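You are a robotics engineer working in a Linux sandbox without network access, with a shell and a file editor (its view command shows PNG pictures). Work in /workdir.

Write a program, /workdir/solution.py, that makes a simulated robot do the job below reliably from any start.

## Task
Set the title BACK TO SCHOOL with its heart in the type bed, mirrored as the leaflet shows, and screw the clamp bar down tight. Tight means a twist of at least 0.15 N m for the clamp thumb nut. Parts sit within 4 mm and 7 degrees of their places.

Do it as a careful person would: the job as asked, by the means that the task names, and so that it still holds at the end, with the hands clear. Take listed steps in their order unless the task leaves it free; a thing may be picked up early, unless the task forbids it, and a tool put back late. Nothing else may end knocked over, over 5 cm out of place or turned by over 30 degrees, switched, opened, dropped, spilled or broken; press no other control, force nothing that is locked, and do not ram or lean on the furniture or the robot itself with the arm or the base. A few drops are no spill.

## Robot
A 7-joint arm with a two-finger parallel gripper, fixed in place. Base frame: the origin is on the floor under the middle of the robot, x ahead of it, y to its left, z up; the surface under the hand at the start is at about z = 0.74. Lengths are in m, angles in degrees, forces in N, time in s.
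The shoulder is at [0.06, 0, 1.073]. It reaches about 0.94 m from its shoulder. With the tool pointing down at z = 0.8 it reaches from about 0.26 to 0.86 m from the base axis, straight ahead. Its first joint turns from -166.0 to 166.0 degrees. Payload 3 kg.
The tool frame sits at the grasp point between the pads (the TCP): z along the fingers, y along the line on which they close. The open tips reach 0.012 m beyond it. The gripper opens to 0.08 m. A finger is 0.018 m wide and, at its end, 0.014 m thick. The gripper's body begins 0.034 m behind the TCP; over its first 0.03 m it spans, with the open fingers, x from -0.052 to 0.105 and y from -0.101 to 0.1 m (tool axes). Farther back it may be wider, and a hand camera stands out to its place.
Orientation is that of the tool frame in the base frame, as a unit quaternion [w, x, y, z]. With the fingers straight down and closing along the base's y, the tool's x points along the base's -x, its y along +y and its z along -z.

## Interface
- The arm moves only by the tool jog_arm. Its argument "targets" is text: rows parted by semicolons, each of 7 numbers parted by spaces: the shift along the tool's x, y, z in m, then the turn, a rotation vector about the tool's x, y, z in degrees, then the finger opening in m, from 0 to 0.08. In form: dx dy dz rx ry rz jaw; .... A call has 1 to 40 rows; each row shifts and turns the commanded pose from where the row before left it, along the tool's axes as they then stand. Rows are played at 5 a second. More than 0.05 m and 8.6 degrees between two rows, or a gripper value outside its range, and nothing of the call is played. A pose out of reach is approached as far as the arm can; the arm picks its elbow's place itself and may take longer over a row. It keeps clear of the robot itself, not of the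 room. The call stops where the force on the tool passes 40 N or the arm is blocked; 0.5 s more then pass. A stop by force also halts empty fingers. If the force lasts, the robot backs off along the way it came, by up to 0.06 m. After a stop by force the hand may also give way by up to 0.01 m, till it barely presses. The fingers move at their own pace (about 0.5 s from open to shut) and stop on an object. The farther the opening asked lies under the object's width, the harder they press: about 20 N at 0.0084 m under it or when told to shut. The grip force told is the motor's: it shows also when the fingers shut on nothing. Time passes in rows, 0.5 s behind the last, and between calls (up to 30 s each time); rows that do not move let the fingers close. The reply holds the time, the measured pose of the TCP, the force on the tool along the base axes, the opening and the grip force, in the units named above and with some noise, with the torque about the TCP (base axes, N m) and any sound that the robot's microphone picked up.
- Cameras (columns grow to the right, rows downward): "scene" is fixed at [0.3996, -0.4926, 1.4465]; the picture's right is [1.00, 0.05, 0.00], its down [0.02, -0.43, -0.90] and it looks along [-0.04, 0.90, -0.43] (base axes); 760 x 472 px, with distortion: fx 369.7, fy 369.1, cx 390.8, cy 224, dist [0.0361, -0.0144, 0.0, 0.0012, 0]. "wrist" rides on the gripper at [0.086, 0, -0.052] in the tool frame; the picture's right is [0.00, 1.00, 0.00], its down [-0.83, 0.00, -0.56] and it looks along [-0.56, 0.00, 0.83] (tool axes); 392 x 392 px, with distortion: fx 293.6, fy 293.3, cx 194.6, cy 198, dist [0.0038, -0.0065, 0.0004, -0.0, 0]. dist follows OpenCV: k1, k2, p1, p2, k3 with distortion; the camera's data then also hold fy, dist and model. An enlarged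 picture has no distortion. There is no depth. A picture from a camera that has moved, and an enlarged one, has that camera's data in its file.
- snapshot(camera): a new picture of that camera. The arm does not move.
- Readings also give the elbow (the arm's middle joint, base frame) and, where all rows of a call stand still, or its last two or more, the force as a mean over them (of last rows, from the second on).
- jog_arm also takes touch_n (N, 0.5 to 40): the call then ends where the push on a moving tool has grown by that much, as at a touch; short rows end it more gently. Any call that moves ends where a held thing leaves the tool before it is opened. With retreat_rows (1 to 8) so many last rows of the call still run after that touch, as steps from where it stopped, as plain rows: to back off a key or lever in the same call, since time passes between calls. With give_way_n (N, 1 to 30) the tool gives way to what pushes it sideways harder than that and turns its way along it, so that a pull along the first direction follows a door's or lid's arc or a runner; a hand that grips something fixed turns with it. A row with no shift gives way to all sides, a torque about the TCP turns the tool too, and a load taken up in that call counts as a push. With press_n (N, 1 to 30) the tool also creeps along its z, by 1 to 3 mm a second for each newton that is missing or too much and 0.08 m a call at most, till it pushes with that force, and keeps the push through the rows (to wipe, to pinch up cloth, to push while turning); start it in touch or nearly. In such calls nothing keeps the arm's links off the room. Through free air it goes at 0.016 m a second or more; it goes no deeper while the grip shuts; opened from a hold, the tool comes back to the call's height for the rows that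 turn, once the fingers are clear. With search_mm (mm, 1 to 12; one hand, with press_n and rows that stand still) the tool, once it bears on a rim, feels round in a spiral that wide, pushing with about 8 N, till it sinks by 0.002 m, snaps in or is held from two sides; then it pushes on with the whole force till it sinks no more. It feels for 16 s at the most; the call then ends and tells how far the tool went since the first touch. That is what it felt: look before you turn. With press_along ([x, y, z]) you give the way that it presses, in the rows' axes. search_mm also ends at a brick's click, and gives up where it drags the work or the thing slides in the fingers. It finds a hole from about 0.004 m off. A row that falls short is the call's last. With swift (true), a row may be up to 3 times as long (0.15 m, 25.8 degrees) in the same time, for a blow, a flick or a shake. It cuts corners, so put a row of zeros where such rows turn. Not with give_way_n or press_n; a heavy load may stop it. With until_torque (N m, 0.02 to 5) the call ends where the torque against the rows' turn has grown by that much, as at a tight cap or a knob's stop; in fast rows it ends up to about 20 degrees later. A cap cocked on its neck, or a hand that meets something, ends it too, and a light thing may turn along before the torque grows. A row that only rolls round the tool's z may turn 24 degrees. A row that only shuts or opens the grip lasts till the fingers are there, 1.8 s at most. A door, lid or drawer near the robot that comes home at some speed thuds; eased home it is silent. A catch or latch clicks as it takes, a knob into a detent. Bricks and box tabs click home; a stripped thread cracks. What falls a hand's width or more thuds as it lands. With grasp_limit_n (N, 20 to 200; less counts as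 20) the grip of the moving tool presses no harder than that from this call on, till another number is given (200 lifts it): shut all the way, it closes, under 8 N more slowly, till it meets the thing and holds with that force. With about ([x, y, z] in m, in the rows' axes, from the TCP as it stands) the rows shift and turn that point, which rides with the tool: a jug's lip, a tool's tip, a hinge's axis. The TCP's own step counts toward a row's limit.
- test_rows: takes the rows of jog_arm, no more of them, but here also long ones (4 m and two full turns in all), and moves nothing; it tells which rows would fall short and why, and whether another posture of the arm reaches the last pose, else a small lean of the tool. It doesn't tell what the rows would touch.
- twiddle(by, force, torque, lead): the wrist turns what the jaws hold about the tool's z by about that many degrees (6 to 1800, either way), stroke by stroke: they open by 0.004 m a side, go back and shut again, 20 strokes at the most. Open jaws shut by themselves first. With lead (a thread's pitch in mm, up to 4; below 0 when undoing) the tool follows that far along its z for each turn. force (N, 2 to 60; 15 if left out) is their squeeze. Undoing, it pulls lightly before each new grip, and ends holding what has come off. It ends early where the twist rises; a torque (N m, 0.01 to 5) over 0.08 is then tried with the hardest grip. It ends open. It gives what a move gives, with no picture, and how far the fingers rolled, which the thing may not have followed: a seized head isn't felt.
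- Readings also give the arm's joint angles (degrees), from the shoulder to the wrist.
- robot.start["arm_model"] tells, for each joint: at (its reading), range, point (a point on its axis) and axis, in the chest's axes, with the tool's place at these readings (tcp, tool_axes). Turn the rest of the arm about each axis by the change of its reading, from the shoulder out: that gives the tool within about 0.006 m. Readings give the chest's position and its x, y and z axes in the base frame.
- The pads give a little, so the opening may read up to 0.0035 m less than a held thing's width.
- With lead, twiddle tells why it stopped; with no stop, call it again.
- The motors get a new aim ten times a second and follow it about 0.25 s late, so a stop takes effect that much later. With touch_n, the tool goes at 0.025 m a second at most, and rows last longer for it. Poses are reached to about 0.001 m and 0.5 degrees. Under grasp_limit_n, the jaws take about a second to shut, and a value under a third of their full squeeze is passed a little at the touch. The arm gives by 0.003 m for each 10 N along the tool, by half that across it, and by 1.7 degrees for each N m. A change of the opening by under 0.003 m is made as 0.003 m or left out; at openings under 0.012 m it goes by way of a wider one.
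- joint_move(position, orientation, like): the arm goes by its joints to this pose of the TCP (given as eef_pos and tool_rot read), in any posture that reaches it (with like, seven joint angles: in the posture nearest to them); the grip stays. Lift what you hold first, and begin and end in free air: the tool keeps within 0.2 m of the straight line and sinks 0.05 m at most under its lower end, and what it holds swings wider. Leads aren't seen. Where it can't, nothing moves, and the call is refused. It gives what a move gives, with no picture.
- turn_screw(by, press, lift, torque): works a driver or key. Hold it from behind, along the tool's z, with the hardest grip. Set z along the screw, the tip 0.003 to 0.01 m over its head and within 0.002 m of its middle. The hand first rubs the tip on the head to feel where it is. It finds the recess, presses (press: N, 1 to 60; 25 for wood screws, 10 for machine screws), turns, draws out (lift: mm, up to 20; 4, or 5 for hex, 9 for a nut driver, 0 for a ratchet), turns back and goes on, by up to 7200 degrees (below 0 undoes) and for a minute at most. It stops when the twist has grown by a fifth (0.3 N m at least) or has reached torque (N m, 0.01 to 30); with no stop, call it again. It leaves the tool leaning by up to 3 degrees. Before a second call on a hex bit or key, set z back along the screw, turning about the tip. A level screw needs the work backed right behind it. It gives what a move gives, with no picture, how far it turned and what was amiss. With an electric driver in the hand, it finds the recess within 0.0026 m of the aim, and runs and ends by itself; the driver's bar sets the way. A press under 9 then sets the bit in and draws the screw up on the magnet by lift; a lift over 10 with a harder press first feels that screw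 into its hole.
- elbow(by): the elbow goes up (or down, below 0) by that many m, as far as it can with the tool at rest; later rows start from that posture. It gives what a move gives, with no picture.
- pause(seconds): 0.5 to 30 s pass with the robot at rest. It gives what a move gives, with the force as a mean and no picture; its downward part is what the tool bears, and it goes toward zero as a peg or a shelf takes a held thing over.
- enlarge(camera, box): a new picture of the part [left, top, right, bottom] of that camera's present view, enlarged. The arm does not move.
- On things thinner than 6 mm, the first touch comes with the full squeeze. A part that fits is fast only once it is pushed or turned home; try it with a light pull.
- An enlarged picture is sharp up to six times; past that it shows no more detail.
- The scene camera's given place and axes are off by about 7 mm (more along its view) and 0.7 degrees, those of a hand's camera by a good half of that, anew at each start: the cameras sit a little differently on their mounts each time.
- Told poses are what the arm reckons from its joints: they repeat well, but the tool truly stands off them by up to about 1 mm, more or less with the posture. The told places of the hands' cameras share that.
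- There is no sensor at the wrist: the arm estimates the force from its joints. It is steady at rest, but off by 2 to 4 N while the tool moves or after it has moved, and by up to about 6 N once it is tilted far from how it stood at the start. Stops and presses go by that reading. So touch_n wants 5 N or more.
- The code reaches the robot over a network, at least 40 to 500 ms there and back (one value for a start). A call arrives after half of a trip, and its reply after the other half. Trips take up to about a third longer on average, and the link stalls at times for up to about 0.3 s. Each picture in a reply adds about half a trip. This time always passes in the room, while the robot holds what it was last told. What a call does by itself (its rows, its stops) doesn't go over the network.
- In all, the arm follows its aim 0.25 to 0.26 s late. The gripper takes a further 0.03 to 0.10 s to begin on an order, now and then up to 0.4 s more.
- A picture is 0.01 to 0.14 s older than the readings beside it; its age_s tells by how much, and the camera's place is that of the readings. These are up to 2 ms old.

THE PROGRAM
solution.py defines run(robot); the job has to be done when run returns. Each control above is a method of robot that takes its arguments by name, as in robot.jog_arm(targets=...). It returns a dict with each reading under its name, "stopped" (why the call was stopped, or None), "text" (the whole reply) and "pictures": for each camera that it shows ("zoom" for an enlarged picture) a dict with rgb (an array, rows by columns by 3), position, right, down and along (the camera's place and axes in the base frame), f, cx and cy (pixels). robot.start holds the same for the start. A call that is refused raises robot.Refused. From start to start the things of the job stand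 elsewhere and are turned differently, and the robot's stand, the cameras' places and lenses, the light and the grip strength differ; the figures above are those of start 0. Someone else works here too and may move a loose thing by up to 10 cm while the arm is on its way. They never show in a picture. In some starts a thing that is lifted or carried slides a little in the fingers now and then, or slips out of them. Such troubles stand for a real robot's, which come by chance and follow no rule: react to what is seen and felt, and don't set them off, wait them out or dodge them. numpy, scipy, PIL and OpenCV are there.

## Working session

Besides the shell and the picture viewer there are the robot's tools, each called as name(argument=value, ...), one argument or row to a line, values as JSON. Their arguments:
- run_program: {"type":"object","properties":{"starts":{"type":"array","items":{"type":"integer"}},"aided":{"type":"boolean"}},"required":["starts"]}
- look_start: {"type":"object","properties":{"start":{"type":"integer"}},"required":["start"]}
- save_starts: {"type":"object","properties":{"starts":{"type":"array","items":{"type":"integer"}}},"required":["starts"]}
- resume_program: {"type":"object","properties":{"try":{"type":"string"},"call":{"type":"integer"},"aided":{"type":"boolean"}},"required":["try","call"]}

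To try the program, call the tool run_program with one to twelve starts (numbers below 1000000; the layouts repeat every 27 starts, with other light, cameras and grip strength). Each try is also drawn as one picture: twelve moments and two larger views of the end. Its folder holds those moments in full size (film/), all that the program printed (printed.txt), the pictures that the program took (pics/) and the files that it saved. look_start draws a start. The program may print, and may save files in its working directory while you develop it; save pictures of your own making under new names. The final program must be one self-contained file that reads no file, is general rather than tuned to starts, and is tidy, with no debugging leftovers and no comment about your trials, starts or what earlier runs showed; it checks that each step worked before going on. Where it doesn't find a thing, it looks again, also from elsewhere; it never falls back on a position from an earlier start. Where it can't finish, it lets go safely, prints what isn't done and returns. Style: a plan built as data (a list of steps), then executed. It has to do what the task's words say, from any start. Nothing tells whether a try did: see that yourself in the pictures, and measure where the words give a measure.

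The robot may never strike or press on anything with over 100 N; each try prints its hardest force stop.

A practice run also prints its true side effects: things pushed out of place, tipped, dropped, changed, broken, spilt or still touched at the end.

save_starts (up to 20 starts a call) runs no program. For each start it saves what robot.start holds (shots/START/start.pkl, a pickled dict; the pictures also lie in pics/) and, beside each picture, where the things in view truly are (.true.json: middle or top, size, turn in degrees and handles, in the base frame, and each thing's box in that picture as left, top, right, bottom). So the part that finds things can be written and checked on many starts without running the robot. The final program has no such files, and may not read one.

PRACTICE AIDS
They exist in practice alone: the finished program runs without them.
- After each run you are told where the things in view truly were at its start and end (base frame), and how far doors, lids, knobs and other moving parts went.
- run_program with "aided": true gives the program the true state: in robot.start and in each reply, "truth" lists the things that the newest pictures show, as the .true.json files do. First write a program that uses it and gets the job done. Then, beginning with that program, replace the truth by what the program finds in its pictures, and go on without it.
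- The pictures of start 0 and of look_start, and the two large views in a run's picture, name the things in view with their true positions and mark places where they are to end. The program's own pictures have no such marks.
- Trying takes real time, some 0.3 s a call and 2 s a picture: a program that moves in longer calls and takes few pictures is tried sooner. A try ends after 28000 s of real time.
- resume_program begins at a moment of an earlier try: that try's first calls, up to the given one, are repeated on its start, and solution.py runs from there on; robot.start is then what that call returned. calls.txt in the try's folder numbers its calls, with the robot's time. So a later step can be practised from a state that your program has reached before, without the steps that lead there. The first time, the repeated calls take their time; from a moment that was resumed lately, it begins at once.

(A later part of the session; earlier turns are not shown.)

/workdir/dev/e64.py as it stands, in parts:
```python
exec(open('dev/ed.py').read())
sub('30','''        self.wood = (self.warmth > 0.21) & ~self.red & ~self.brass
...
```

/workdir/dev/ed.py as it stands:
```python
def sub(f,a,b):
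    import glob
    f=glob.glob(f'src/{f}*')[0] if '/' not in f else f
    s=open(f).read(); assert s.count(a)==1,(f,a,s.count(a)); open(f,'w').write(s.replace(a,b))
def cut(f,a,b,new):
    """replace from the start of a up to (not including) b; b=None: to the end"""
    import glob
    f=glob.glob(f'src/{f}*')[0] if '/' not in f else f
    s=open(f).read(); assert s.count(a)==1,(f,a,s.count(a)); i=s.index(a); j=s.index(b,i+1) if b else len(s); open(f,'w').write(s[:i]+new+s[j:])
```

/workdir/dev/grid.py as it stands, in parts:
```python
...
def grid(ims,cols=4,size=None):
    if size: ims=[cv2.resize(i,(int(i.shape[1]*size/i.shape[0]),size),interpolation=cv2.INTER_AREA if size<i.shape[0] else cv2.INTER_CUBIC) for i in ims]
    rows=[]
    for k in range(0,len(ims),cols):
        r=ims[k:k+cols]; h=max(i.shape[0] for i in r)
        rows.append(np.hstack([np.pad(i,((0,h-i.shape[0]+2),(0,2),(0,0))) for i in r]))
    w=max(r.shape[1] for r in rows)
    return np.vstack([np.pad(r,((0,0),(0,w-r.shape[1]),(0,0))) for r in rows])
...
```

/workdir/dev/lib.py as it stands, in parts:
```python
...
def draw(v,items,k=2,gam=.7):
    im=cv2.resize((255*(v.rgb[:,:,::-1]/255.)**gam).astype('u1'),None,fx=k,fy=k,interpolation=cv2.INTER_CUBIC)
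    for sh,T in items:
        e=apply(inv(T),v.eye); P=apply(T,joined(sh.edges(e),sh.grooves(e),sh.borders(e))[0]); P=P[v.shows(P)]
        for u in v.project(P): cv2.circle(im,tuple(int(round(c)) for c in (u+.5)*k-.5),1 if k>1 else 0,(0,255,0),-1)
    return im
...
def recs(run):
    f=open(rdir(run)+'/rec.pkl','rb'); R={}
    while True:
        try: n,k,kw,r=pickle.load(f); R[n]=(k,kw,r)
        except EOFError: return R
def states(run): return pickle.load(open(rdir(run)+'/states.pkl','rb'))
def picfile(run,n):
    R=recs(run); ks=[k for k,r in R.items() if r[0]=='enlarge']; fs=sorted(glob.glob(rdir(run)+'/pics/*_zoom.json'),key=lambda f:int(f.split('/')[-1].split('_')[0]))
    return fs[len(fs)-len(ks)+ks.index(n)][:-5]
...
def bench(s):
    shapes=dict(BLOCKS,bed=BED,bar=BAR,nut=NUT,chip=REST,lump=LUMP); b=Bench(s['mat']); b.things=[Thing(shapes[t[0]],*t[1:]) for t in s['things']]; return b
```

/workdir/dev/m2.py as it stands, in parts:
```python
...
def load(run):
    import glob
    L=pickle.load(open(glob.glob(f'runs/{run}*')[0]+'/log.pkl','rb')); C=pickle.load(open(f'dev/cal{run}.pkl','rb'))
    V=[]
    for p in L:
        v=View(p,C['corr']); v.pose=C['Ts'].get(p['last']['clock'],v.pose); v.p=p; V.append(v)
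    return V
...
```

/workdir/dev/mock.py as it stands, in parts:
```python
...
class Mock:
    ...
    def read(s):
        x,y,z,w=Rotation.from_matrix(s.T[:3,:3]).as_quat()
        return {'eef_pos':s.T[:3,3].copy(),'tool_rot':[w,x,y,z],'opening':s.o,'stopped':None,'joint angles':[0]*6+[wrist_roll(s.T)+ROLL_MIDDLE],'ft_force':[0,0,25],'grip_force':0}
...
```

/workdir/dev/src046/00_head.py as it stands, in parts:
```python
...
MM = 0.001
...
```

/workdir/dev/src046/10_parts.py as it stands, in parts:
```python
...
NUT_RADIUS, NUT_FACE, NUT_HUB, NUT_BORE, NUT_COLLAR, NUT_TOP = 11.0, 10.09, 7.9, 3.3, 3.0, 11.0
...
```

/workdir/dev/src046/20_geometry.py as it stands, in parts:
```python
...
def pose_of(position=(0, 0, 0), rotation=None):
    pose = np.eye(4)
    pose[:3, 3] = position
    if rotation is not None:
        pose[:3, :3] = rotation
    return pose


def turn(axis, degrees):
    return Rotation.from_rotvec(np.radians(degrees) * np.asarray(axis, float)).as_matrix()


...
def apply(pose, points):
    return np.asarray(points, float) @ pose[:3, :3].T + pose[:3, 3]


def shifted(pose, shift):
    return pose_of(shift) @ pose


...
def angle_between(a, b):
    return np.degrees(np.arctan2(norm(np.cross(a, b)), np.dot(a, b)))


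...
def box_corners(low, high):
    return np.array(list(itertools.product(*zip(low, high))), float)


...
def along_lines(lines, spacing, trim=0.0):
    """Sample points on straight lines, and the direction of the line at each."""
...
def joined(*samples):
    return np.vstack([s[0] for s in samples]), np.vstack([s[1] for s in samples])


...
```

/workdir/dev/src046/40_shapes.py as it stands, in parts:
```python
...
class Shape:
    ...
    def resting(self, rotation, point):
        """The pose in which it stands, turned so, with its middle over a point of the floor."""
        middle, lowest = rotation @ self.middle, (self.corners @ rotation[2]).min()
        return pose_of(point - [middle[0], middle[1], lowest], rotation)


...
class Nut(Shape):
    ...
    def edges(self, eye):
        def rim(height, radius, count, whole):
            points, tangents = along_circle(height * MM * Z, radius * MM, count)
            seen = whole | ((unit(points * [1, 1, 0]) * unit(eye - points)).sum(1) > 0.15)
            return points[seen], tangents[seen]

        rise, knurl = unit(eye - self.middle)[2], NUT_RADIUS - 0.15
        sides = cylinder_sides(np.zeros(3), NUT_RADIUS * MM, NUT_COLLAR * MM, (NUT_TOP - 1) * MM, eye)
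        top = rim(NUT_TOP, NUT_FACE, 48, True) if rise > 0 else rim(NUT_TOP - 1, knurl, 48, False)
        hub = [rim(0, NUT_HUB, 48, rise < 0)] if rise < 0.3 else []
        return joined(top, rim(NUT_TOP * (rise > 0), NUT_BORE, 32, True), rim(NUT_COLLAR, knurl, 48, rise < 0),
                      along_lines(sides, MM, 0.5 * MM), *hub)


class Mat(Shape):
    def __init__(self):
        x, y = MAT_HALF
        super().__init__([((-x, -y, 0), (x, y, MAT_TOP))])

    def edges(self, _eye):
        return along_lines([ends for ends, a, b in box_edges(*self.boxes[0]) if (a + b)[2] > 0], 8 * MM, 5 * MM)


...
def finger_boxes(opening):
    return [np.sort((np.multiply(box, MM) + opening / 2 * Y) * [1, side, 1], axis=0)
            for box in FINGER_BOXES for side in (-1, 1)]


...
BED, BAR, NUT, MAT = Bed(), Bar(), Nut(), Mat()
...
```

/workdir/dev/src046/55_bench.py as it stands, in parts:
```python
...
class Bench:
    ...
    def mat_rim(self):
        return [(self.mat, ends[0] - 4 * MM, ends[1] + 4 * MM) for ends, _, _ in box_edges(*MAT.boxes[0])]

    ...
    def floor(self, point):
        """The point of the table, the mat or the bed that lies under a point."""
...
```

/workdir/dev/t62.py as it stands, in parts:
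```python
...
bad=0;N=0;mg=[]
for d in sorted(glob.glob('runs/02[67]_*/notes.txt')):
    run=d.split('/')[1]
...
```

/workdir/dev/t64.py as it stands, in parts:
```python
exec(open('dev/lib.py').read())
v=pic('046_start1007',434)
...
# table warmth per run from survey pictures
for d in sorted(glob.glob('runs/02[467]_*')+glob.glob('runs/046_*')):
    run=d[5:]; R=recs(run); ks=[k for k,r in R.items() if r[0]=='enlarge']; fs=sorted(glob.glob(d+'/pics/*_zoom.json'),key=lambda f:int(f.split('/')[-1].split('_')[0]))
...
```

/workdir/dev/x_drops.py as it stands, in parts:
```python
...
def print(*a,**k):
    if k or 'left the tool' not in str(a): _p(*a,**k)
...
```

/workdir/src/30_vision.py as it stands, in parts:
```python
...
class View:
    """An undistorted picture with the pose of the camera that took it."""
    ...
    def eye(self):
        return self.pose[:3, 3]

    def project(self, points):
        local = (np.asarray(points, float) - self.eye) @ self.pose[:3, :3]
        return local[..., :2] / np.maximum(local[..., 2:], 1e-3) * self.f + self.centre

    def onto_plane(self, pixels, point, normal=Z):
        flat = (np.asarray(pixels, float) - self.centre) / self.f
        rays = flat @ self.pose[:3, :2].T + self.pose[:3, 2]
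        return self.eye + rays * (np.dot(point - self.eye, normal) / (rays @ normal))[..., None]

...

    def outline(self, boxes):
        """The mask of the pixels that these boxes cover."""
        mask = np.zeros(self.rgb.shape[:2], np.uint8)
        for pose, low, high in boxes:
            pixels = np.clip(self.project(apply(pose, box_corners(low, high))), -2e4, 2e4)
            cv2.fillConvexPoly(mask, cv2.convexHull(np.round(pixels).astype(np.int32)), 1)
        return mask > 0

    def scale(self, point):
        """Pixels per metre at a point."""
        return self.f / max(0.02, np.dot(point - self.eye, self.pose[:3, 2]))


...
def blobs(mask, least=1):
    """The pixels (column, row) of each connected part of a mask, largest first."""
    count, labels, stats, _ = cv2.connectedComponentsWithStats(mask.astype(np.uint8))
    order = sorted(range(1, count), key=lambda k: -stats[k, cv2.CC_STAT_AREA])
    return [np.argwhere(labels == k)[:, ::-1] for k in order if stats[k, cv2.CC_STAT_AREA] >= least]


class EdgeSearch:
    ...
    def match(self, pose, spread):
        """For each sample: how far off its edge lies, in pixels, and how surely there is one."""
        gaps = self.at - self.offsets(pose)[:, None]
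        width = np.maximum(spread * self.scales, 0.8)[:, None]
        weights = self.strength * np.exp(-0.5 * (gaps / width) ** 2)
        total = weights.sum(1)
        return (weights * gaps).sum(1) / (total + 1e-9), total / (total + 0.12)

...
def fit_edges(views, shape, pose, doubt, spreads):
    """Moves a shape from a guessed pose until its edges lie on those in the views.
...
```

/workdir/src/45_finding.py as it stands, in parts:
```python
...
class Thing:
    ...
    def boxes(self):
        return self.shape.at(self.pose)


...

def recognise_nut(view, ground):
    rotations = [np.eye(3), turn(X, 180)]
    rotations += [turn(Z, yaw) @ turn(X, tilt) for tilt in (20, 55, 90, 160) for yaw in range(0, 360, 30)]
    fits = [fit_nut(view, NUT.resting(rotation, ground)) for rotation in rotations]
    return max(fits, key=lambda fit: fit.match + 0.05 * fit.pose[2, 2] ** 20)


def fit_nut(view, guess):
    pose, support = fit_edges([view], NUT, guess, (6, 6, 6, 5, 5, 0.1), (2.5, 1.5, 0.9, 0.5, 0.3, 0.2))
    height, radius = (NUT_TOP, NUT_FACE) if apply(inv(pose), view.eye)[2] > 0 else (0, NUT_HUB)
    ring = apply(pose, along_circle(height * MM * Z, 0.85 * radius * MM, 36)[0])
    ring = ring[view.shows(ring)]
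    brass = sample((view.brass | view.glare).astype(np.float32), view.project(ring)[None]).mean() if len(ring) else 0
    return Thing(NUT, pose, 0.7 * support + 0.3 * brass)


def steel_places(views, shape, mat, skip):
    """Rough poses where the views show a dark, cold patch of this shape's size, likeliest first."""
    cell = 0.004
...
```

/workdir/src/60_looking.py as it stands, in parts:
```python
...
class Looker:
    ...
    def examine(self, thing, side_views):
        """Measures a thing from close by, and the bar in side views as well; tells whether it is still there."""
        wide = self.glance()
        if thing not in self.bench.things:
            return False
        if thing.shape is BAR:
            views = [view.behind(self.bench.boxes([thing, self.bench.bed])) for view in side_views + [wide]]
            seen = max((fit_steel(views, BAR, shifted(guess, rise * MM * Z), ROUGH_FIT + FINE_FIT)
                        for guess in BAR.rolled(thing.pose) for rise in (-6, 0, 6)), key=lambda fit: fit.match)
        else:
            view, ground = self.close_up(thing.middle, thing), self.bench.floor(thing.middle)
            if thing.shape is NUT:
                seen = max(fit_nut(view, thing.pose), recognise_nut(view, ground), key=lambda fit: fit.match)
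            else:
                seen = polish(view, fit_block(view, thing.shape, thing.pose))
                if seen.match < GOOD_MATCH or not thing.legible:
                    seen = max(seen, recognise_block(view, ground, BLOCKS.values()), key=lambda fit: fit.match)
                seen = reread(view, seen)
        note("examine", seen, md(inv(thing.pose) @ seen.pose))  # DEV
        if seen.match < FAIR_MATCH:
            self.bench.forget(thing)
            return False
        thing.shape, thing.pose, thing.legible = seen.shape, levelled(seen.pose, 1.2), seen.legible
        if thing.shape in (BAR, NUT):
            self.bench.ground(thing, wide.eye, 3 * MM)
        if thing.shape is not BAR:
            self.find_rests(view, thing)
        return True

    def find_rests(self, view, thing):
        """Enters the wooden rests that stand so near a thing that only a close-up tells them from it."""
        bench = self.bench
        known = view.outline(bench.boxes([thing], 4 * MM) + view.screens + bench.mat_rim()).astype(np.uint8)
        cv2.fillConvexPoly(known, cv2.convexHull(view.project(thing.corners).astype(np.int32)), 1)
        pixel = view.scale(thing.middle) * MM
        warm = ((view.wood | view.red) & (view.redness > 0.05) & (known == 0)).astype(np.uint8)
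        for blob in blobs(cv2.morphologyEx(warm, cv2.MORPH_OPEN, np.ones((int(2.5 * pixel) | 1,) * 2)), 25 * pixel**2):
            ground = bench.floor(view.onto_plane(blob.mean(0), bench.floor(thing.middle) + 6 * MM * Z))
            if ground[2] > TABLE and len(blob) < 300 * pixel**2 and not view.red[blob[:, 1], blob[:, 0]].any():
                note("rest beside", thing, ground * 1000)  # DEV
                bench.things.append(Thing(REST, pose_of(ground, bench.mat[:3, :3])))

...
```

View /workdir/v/a.png

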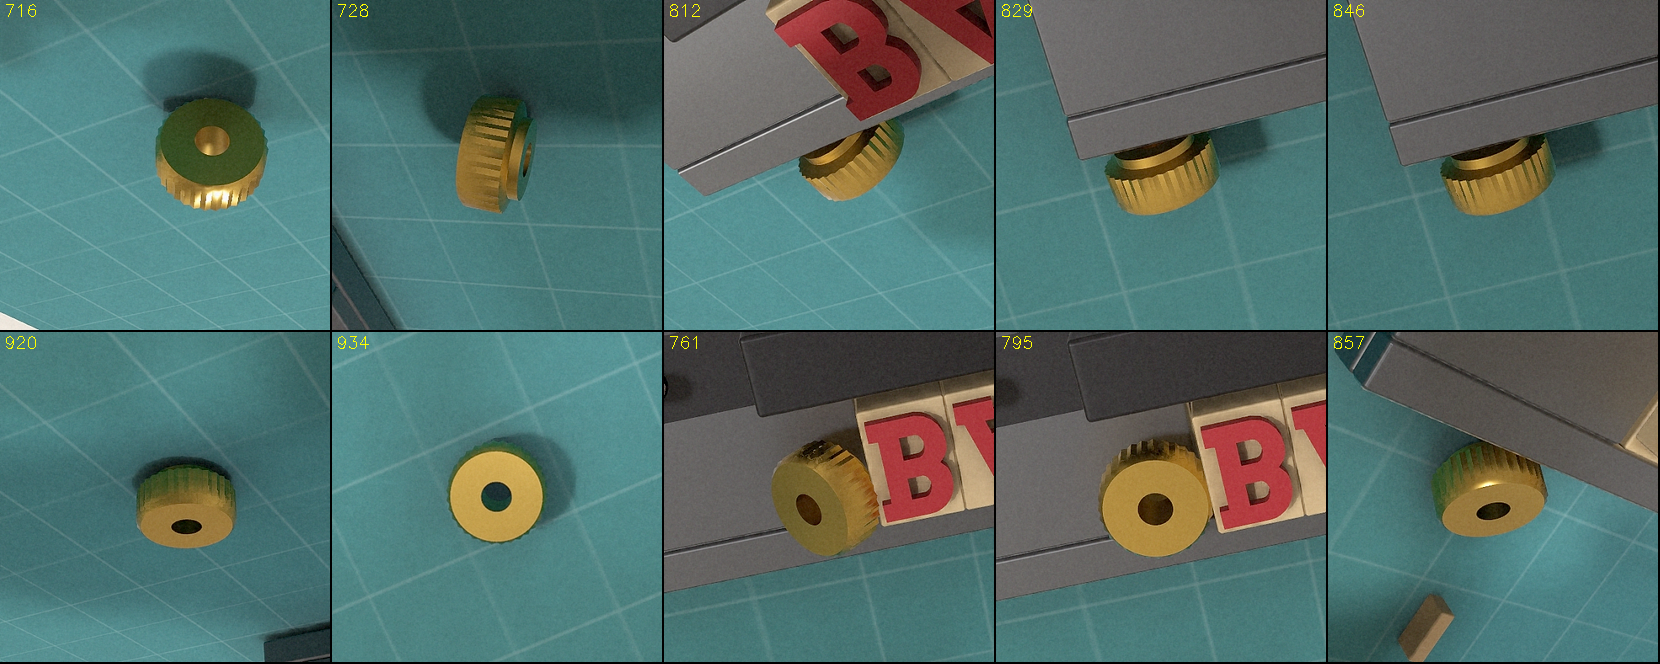

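```bash
cd /workdir && cat > dev/t66.py <<'E'
# nut recognition over all nut close-ups of batch 046
exec(open('dev/lib.py').read())
import re,os
from multiprocessing import Pool
if not os.path.exists('dev/nuts046.pkl'):
    C=[]
    for d in sorted(glob.glob('runs/046_*')):
        run=d[5:]; R=recs(run); S=states(run); ks=[k for k,r in R.items() if r[0]=='enlarge']; fs=sorted(glob.glob(d+'/pics/*_zoom.json'),key=lambda f:int(f.split('/')[-1].split('_')[0]))
        s=S[max(k for k in S if k<100)]; b=bench(s)
        for l in open(d+'/notes.txt'):
            m=re.match(r'#(\d+) (examine|identify) nut@\[([^\]]*)\] yaw (\S+) tilt (\S+) m (\S+)',l)
            if not m: continue
            n=int(m[1]); f=fs[len(fs)-len(ks)+ks.index(n)]
            p=json.load(open(f)); p['rgb']=cv2.imread(f[:-5]+'.png')[:,:,::-1]
            o=[r[2]['opening'] for k,r in R.items() if k<n and 'opening' in r[2]][-1]
            mid=np.array(m[3].split(),float)/1e3
            T=[t for t in R[n][2].get('truth') or [] if 'nut' in t['name'] and norm(np.array(t['centre'])-mid)<.03]
            v=View(p,s['corr'],s['cast']); g=b.floor(v.onto_plane(v.size/2,b.floor(mid)+.009*Z))
            C.append(dict(run=run,n=n,p=p,corr=s['corr'],cast=s['cast'],o=o,g=g,old=(mid,float(m[5]),float(m[6])),T=T and T[0]))
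    pickle.dump(C,open('dev/nuts046.pkl','wb'))
C=pickle.load(open('dev/nuts046.pkl','rb'))
def view(c):
    v=View(c['p'],c['corr'],c['cast']); v.screens=[(v.tool,*b) for b in finger_boxes(c['o'])]; return v
def one(c):
    t=recognise_nut(view(c),c['g']); return t.pose,t.match
cv2.setNumThreads(1)
sel=[c for i,c in enumerate(C) if c['old'][2]<.85 or c['old'][1]>10 or i%8==0]
print(len(C),len(sel)); ims=[]
with Pool(os.cpu_count()) as P: res=P.map(one,sel)
for c,(pose,m) in zip(sel,res):
    tilt=angle_between(pose[:3,2],Z); T=c['T']; mid=apply(pose,NUT.middle)
    odd=abs(tilt-c['old'][1])>8 or m<.8 or (T and (abs(T['tilt']-tilt)>8 or norm(mid-T['centre'])>.006))
    if odd:
        print(c['run'][-4:],c['n'],'old',c['old'][1:],'new',round(tilt),round(m,2),'true',T and (T['tilt'],((mid-T['centre'])*1e3).round()))
        im=cv2.resize(draw(view(c),[(NUT,pose)])[130:-130,130:-130],(280,280),interpolation=cv2.INTER_AREA); cv2.putText(im,f"{c['run'][-4:]}:{c['n']} {tilt:.0f} {m:.2f}",(4,16),0,.5,(0,255,255),1); ims.append(im)
cv2.imwrite('v/a.png',grid(ims[:24],6))
E
cat > dev/e65.py <<'E'
exec(open('dev/ed.py').read())
cut('45','def recognise_nut(view, ground):','def fit_nut(','''def recognise_nut(view, ground):
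    """The nut, lying in whatever way best explains the brass over a point of the floor."""
    def merit(fit):
        cover = cv2.fillConvexPoly(0 * brass, cv2.convexHull(view.project(fit.corners).astype(np.int32)), 1)
        return fit.match + 0.5 * (cover & brass).sum() / ((cover | brass).sum() + 1) + 0.05 * fit.pose[2, 2] ** 20

    seed = view.project(ground + 8 * MM * Z)
    blob = min(blobs(view.brass, 80 * (view.scale(ground) * MM) ** 2), key=lambda blob: norm(blob.mean(0) - seed),
               default=seed[None])
    brass = cv2.fillConvexPoly(np.zeros(view.brass.shape, np.uint8), cv2.convexHull(blob.astype(np.int32)), 1)
    rotations = [np.eye(3), turn(X, 180)]
    rotations += [turn(Z, yaw) @ turn(X, tilt) for tilt in (20, 55, 90, 125, 160) for yaw in range(0, 360, 24)]
    guesses = [Thing(NUT, NUT.resting(rotation, ground)) for rotation in rotations]
    return max((fit_nut(view, shifted(guess.pose, view.onto_plane(blob.mean(0), guess.middle) - guess.middle))
                for guess in guesses), key=merit)


''')
E
cat dev/ed.py; python3 dev/e65.py && sed -n '/^def recognise_nut/,/^def steel_places/p' src/45_finding.py | head -40; nproc; time OMP_NUM_THREADS=1 OPENBLAS_NUM_THREADS=1 python3 dev/t66.py
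```

```text
def sub(f,a,b):
    import glob
    f=glob.glob(f'src/{f}*')[0] if '/' not in f else f
    s=open(f).read(); assert s.count(a)==1,(f,a,s.count(a)); open(f,'w').write(s.replace(a,b))
def cut(f,a,b,new):
    """replace from the start of a up to (not including) b; b=None: to the end"""
    import glob
    f=glob.glob(f'src/{f}*')[0] if '/' not in f else f
    s=open(f).read(); assert s.count(a)==1,(f,a,s.count(a)); i=s.index(a); j=s.index(b,i+1) if b else len(s); open(f,'w').write(s[:i]+new+s[j:])
def recognise_nut(view, ground):
    """The nut, lying in whatever way best explains the brass over a point of the floor."""
    def merit(fit):
        cover = cv2.fillConvexPoly(0 * brass, cv2.convexHull(view.project(fit.corners).astype(np.int32)), 1)
        return fit.match + 0.5 * (cover & brass).sum() / ((cover | brass).sum() + 1) + 0.05 * fit.pose[2, 2] ** 20

    seed = view.project(ground + 8 * MM * Z)
    blob = min(blobs(view.brass, 80 * (view.scale(ground) * MM) ** 2), key=lambda blob: norm(blob.mean(0) - seed),
               default=seed[None])
    brass = cv2.fillConvexPoly(np.zeros(view.brass.shape, np.uint8), cv2.convexHull(blob.astype(np.int32)), 1)
    rotations = [np.eye(3), turn(X, 180)]
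    rotations += [turn(Z, yaw) @ turn(X, tilt) for tilt in (20, 55, 90, 125, 160) for yaw in range(0, 360, 24)]
    guesses = [Thing(NUT, NUT.resting(rotation, ground)) for rotation in rotations]
    return max((fit_nut(view, shifted(guess.pose, view.onto_plane(blob.mean(0), guess.middle) - guess.middle))
                for guess in guesses), key=merit)


def fit_nut(view, guess):
    pose, support = fit_edges([view], NUT, guess, (6, 6, 6, 5, 5, 0.1), (2.5, 1.5, 0.9, 0.5, 0.3, 0.2))
    height, radius = (NUT_TOP, NUT_FACE) if apply(inv(pose), view.eye)[2] > 0 else (0, NUT_HUB)
    ring = apply(pose, along_circle(height * MM * Z, 0.85 * radius * MM, 36)[0])
    ring = ring[view.shows(ring)]
    brass = sample((view.brass | view.glare).astype(np.float32), view.project(ring)[None]).mean() if len(ring) else 0
    return Thing(NUT, pose, 0.7 * support + 0.3 * brass)


def steel_places(views, shape, mat, skip):
2
176 74
1002 636 old (31.7, 0.73) new 0 0.92 true (0, array([-0.,  1.,  1.]))
1002 691 old (36.5, 0.81) new 1 0.91 true (0, array([1., 1., 1.]))
1002 778 old (73.5, 0.62) new 86 0.7 true []
1002 782 old (148.7, 0.64) new 73 0.62 true []
1002 786 old (139.7, 0.65) new 89 0.81 true []
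1002 818 old (112.2, 0.53) new 1 0.9 true []
1009 725 old (2.4, 0.6) new 0 0.61 true []
1012 728 old (144.6, 0.68) new 168 0.65 true []
1012 808 old (146.6, 0.69) new 65 0.65 true (90, array([  3.,   3., -17.]))
1012 812 old (86.9, 0.66) new 113 0.57 true (90, array([14.,  2., -8.]))
1012 825 old (60.6, 0.72) new 61 0.74 true (90, array([-1., -0.,  3.]))
1012 829 old (67.4, 0.7) new 71 0.63 true (90, array([ 3.,  3., -3.]))
1012 842 old (59.0, 0.71) new 59 0.71 true (90, array([  2.,   2., -14.]))
1012 846 old (43.6, 0.73) new 156 0.71 true (90, array([  7.,   4., -16.]))
1012 920 old (31.3, 0.73) new 1 0.91 true []
1013 604 old (1.7, 0.88) new 16 0.87 true (0, array([  1.,   4., -10.]))
1013 678 old (156.0, 0.67) new 78 0.67 true []
1013 682 old (161.2, 0.72) new 162 0.72 true []
1013 764 old (150.3, 0.75) new 0 0.9 true []
1024 537 old (74.8, 0.7) new 75 0.69 true (90, array([ 2., -2.,  1.]))
1024 541 old (155.2, 0.68) new 161 0.71 true (90, array([ 14.,  -6., -12.]))
1024 578 old (25.9, 0.7) new 91 0.9 true (90, array([-1., -0., -0.]))
1024 587 old (64.8, 0.73) new 33 0.75 true (90, array([-0., -0., -2.]))
1024 619 old (34.9, 0.62) new 0 0.91 true (0, array([-1., -0.,  1.]))
1024 716 old (32.6, 0.65) new 0 0.9 true []
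real	0m51.681s
user	1m32.493s
sys	0m0.514s
```

View /workdir/v/a.png

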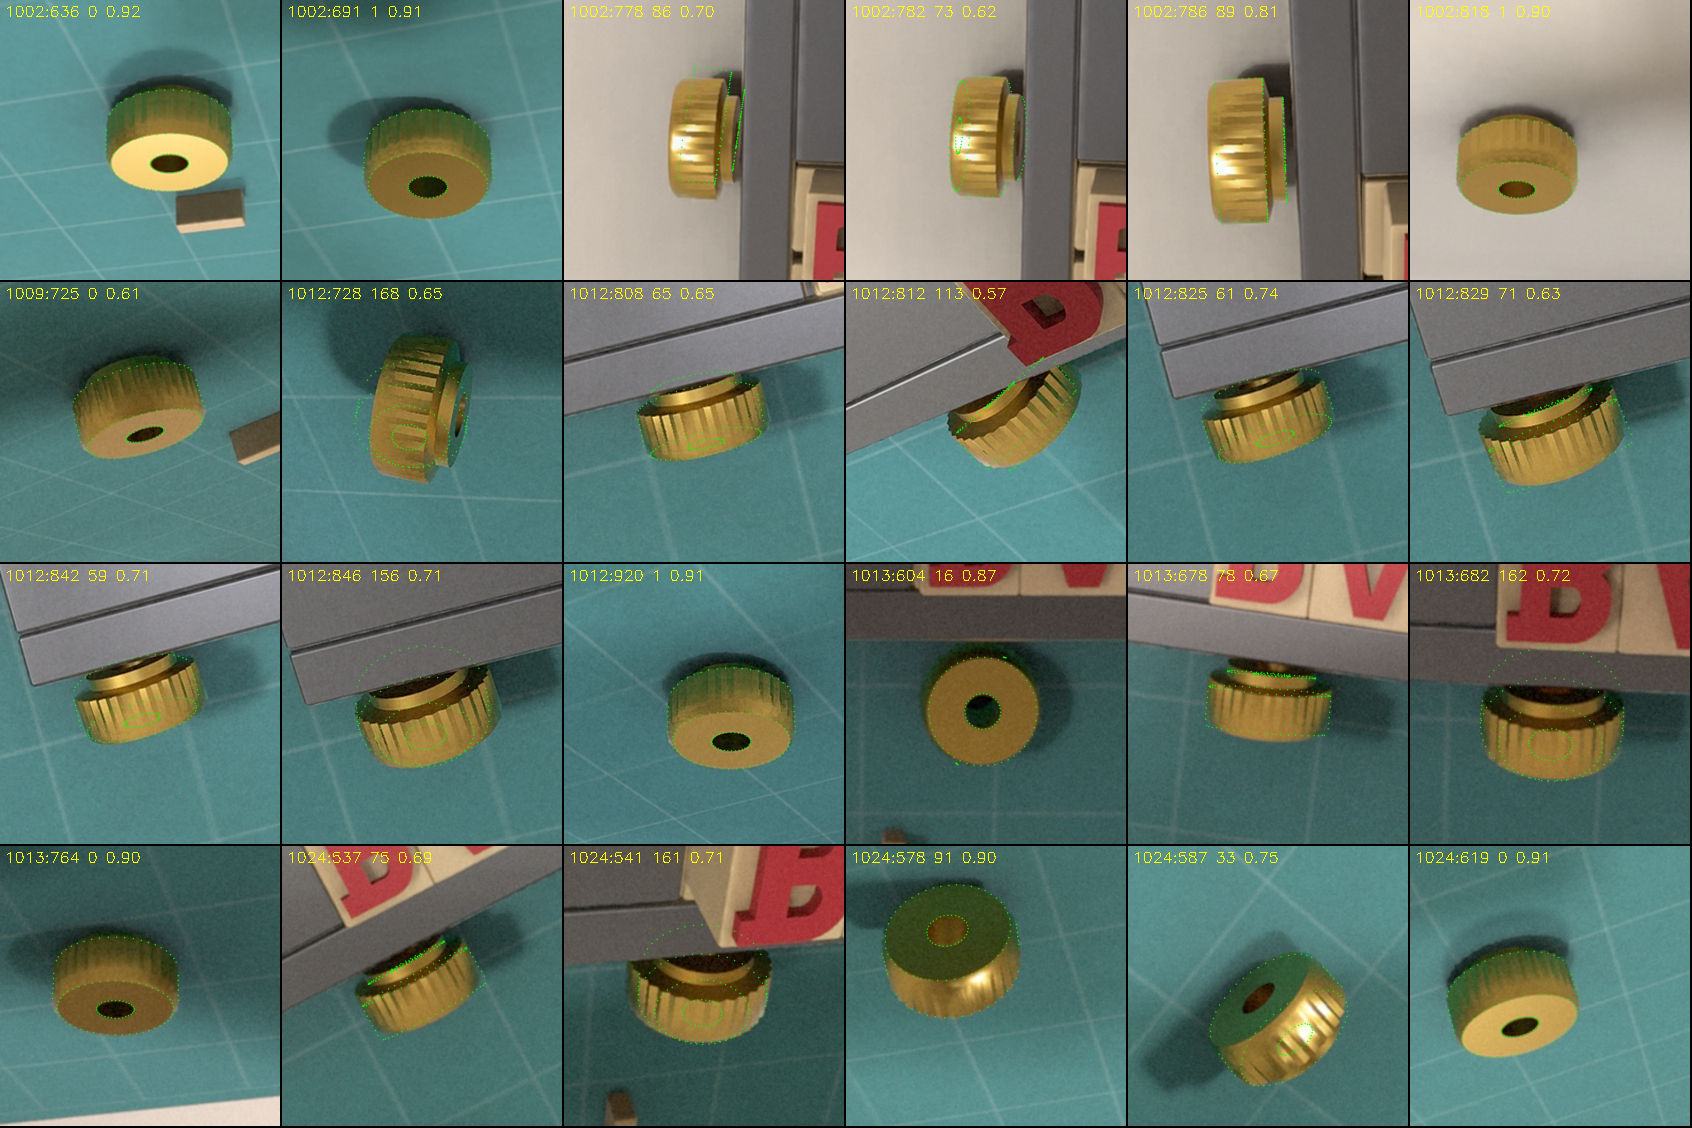

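```bash
cd /workdir && cat > dev/e66.py <<'E'
exec(open('dev/ed.py').read())
cut('45','def recognise_nut(view, ground):','def steel_places(','''def recognise_nut(view, ground):
    """The nut, lying in whatever way best explains the brass over a point of the floor."""
    def merit(fit):
        cover = view.hull(view.project(fit.corners))
        steady = np.cos(2 * np.arccos(np.clip(fit.pose[2, 2], -1, 1))) ** 20
        return fit.match + 0.5 * (cover & brass).sum() / ((cover | brass).sum() + 1) + 0.06 * steady

    seed = view.project(ground + 8 * MM * Z)
    blob = min(blobs(view.brass, 80 * (view.scale(ground) * MM) ** 2), key=lambda blob: norm(blob.mean(0) - seed),
               default=seed[None])
    brass, rotations = view.hull(blob), [np.eye(3), turn(X, 180)]
    rotations += [turn(Z, yaw) @ turn(X, tilt)
                  for tilt, step in ((20, 30), (55, 30), (90, 12), (160, 30)) for yaw in range(0, 360, step)]
    guesses = [Thing(NUT, NUT.resting(rotation, ground)) for rotation in rotations]
    return max((fit_nut(view, shifted(guess.pose, view.onto_plane(blob.mean(0), guess.middle) - guess.middle))
                for guess in guesses), key=merit)


def fit_nut(view, guess):
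    pose, support = fit_edges([view], NUT, guess, (6, 6, 6, 5, 5, 0.1), (2.5, 1.5, 0.9, 0.5, 0.3, 0.2))
    cover = view.hull(view.project(apply(pose, NUT.corners))) & ~view.outline(view.screens)
    brass = (cover & (view.brass | view.glare)).sum() / (cover.sum() + 1)
    return Thing(NUT, pose, 0.7 * support + 0.3 * min(1, 2 * brass))


''')
cut('30','    def outline(self, boxes):','    def scale(','''    def hull(self, *clouds):
        """The mask of the convex hulls of these sets of pixels."""
        mask = np.zeros(self.rgb.shape[:2], np.uint8)
        for pixels in clouds:
            cv2.fillConvexPoly(mask, cv2.convexHull(np.round(np.clip(pixels, -2e4, 2e4)).astype(np.int32)), 1)
        return mask > 0

    def outline(self, boxes):
        """The mask of the pixels that these boxes cover."""
        return self.hull(*(self.project(apply(pose, box_corners(low, high))) for pose, low, high in boxes))

''')
sub('60','''        known = view.outline(bench.boxes([thing], 4 * MM) + view.screens + bench.mat_rim()).astype(np.uint8)
        cv2.fillConvexPoly(known, cv2.convexHull(view.project(thing.corners).astype(np.int32)), 1)
''','''        known = view.outline(bench.boxes([thing], 4 * MM) + view.screens + bench.mat_rim())
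        known |= view.hull(view.project(thing.corners))
''')
sub('60','(known == 0)','~known')
E
python3 dev/e66.py; export OMP_NUM_THREADS=1 OPENBLAS_NUM_THREADS=1; python3 dev/t66.py
```

```text
176 74
1002 636 old (31.7, 0.73) new 0 0.92 true (0, array([-0.,  1.,  0.]))
1002 691 old (36.5, 0.81) new 1 0.91 true (0, array([1., 1., 1.]))
1002 778 old (73.5, 0.62) new 89 0.77 true []
1002 782 old (148.7, 0.64) new 88 0.77 true []
1002 786 old (139.7, 0.65) new 89 0.85 true []
1002 818 old (112.2, 0.53) new 1 0.9 true []
1012 728 old (144.6, 0.68) new 82 0.77 true []
1012 808 old (146.6, 0.69) new 100 0.78 true (90, array([0., 1., 1.]))
1012 812 old (86.9, 0.66) new 54 0.77 true (90, array([0., 3., 4.]))
1012 825 old (60.6, 0.72) new 88 0.78 true (90, array([-0.,  0.,  0.]))
1012 829 old (67.4, 0.7) new 71 0.7 true (90, array([ 3.,  3., -3.]))
1012 842 old (59.0, 0.71) new 81 0.75 true (90, array([ 2.,  2., -8.]))
1012 846 old (43.6, 0.73) new 66 0.71 true (90, array([2., 3., 2.]))
1012 920 old (31.3, 0.73) new 0 0.91 true []
1013 678 old (156.0, 0.67) new 90 0.74 true []
1013 682 old (161.2, 0.72) new 99 0.73 true []
1013 764 old (150.3, 0.75) new 0 0.9 true []
1024 537 old (74.8, 0.7) new 75 0.72 true (90, array([ 2., -2.,  0.]))
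1024 541 old (155.2, 0.68) new 102 0.72 true (90, array([ 28., -12., -25.]))
1024 578 old (25.9, 0.7) new 91 0.9 true (90, array([-1., -0., -0.]))
1024 587 old (64.8, 0.73) new 65 0.73 true (90, array([ -5.,   6., -14.]))
1024 619 old (34.9, 0.62) new 0 0.91 true (0, array([-1., -0.,  1.]))
1024 716 old (32.6, 0.65) new 0 0.89 true []
```

View /workdir/v/a.png

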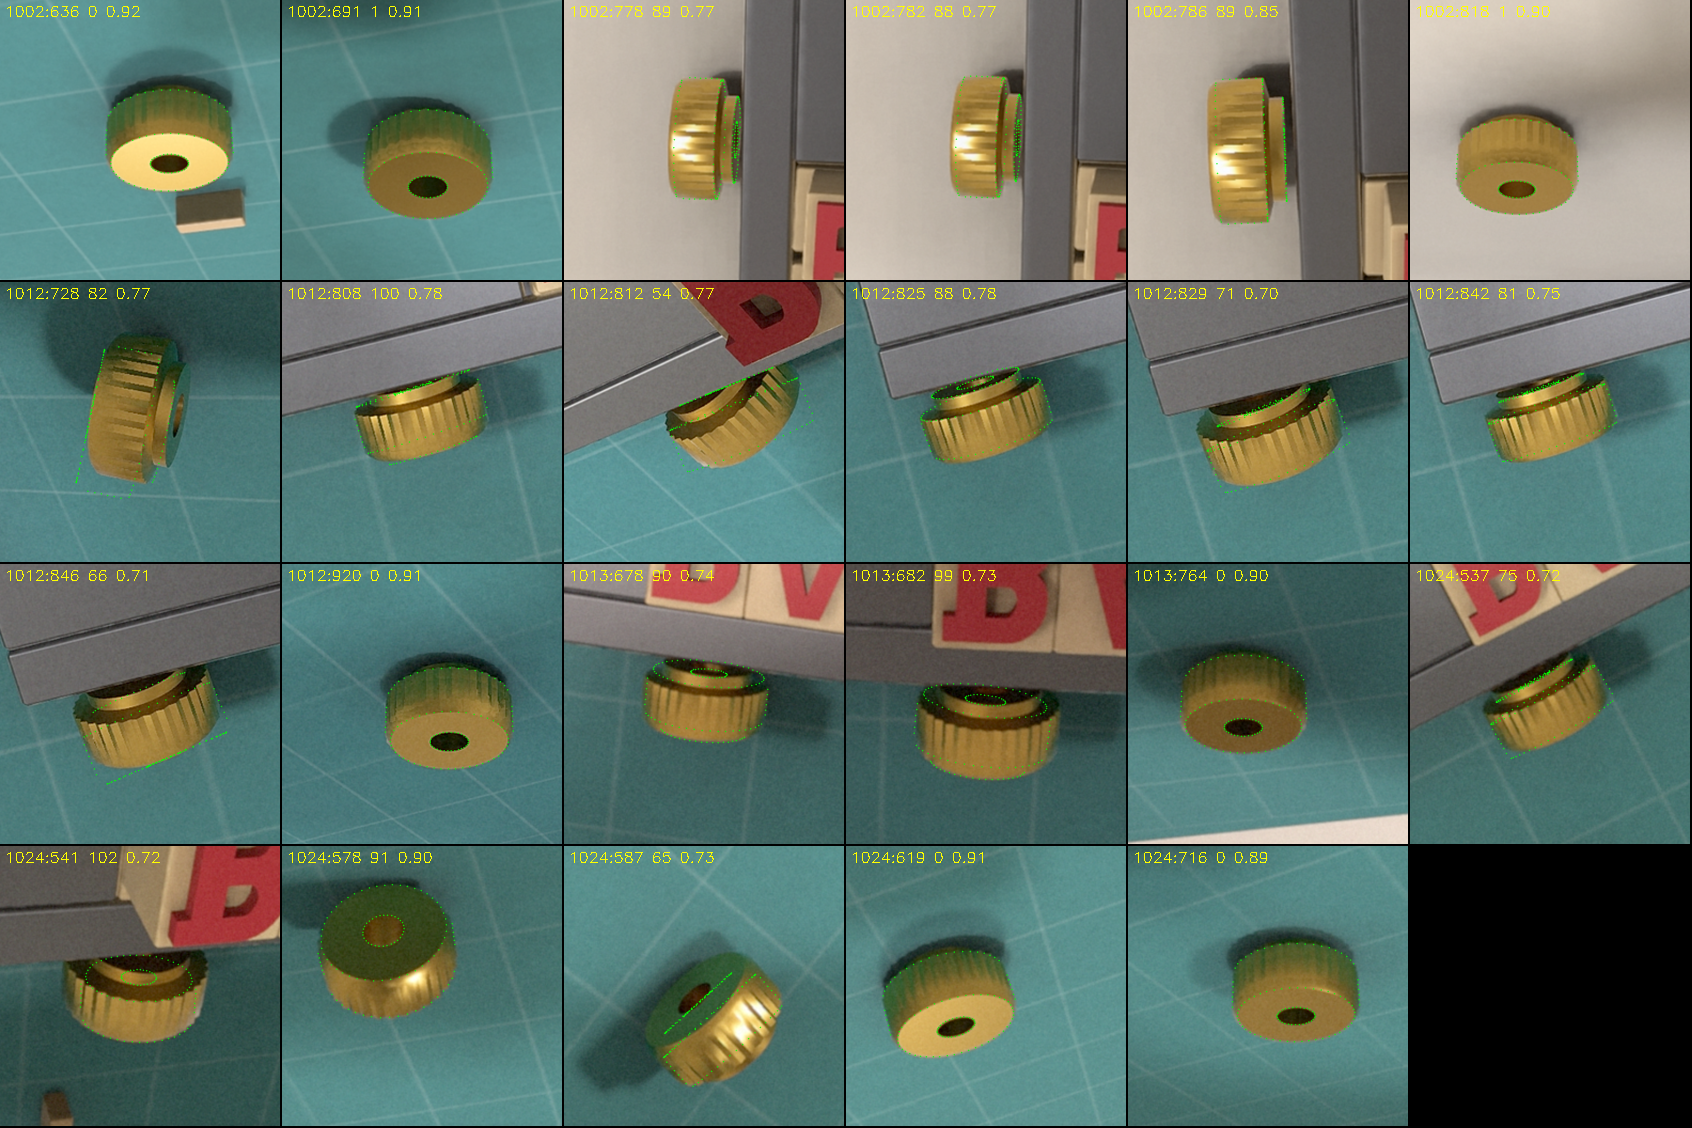

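```bash
cd /workdir && cat > dev/e67.py <<'E'
exec(open('dev/ed.py').read())
cut('45','def recognise_nut(view, ground):','    cover = view.hull(view.project(apply(pose, NUT.corners)))','''def recognise_nut(view, ground):
    """The nut, lying in whatever way best explains the brass over a point of the floor."""
    def lying(yaw, tilt):
        guess = Thing(NUT, NUT.resting(turn(Z, yaw) @ turn(X, tilt), ground))
        return shifted(guess.pose, view.onto_plane(blob.mean(0), guess.middle) - guess.middle)

    def merit(fit):
        return fit.match + 0.5 * view.hull(view.project(fit.corners))[blob[:, 1], blob[:, 0]].mean()

    seed = np.clip(view.project(ground + 8 * MM * Z), 0, view.size - 1).astype(int)
    blob = min(blobs(view.brass, 80 * (view.scale(ground) * MM) ** 2), key=lambda blob: norm(blob.mean(0) - seed),
               default=seed[None])
    flat = [fit_nut(view, lying(0, tilt)) for tilt in (0, 180)]
    on_rim = [fit_nut(view, lying(yaw, 90) @ pose_of(aside * MM * Z), (6, 0.05, 6, 0.05, 6, 0.01))
              for yaw in range(0, 360, 12) for aside in (-3, 0, 3)]
    leaning = [fit_nut(view, lying(yaw, tilt)) for tilt in (20, 50, 130, 160) for yaw in range(0, 360, 30)]
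    return max(flat + on_rim + leaning, key=lambda fit: merit(fit) - 0.06 * (fit in leaning))


def fit_nut(view, guess, doubt=(6, 6, 6, 5, 5, 0.1)):
    pose, support = fit_edges([view], NUT, guess, doubt, (2.5, 1.5, 0.9, 0.5, 0.3, 0.2))
''')
cut('40','        top = rim(NUT_TOP, NUT_FACE, 48, True)','\n\nclass Mat','''        above, below = rise > 0.15, rise < -0.15
        top = rim(NUT_TOP, NUT_FACE, 48, True) if above else rim(NUT_TOP - 1, knurl, 48, False)
        bore = [rim(NUT_TOP * above, NUT_BORE, 32, True)] if above or below else []
        hub = [rim(0, NUT_HUB, 48, below)] if rise < 0.3 else []
        return joined(top, rim(NUT_COLLAR, knurl, 48, rise < -0.5), along_lines(sides, MM, 0.5 * MM), *bore, *hub)
''')
sub('60','''seen = max(fit_nut(view, thing.pose), recognise_nut(view, ground), key=lambda fit: fit.match)''','''seen = recognise_nut(view, ground)''')
E
python3 dev/e67.py; export OMP_NUM_THREADS=1 OPENBLAS_NUM_THREADS=1; time python3 dev/t66.py
```

```text
176 74
1002 636 old (31.7, 0.73) new 0 0.92 true (0, array([-0.,  1.,  0.]))
1002 691 old (36.5, 0.81) new 1 0.91 true (0, array([1., 1., 1.]))
1002 778 old (73.5, 0.62) new 90 0.78 true []
1002 782 old (148.7, 0.64) new 90 0.78 true []
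1002 786 old (139.7, 0.65) new 90 0.79 true []
1002 818 old (112.2, 0.53) new 1 0.9 true []
1012 728 old (144.6, 0.68) new 90 0.75 true []
1012 808 old (146.6, 0.69) new 90 0.73 true (90, array([ 0.,  1., -0.]))
1012 812 old (86.9, 0.66) new 90 0.66 true (90, array([ 1.,  0., -0.]))
1012 825 old (60.6, 0.72) new 90 0.75 true (90, array([-0.,  0., -0.]))
1012 829 old (67.4, 0.7) new 90 0.71 true (90, array([ 1.,  1., -0.]))
1012 842 old (59.0, 0.71) new 90 0.74 true (90, array([-0.,  1., -0.]))
1012 846 old (43.6, 0.73) new 90 0.72 true (90, array([ 1.,  2., -0.]))
1012 920 old (31.3, 0.73) new 0 0.91 true []
1013 678 old (156.0, 0.67) new 90 0.7 true []
1013 682 old (161.2, 0.72) new 90 0.69 true []
1013 764 old (150.3, 0.75) new 1 0.9 true []
1024 537 old (74.8, 0.7) new 90 0.7 true (90, array([ 3., -2.,  0.]))
1024 541 old (155.2, 0.68) new 90 0.68 true (90, array([ 4., -4.,  0.]))
1024 578 old (25.9, 0.7) new 90 0.89 true (90, array([-0., -0., -0.]))
1024 587 old (64.8, 0.73) new 90 0.85 true (90, array([-0.,  0., -0.]))
1024 619 old (34.9, 0.62) new 0 0.91 true (0, array([-1., -0.,  1.]))
1024 716 old (32.6, 0.65) new 0 0.89 true []
real	1m38.588s
user	3m1.903s
sys	0m0.324s
```

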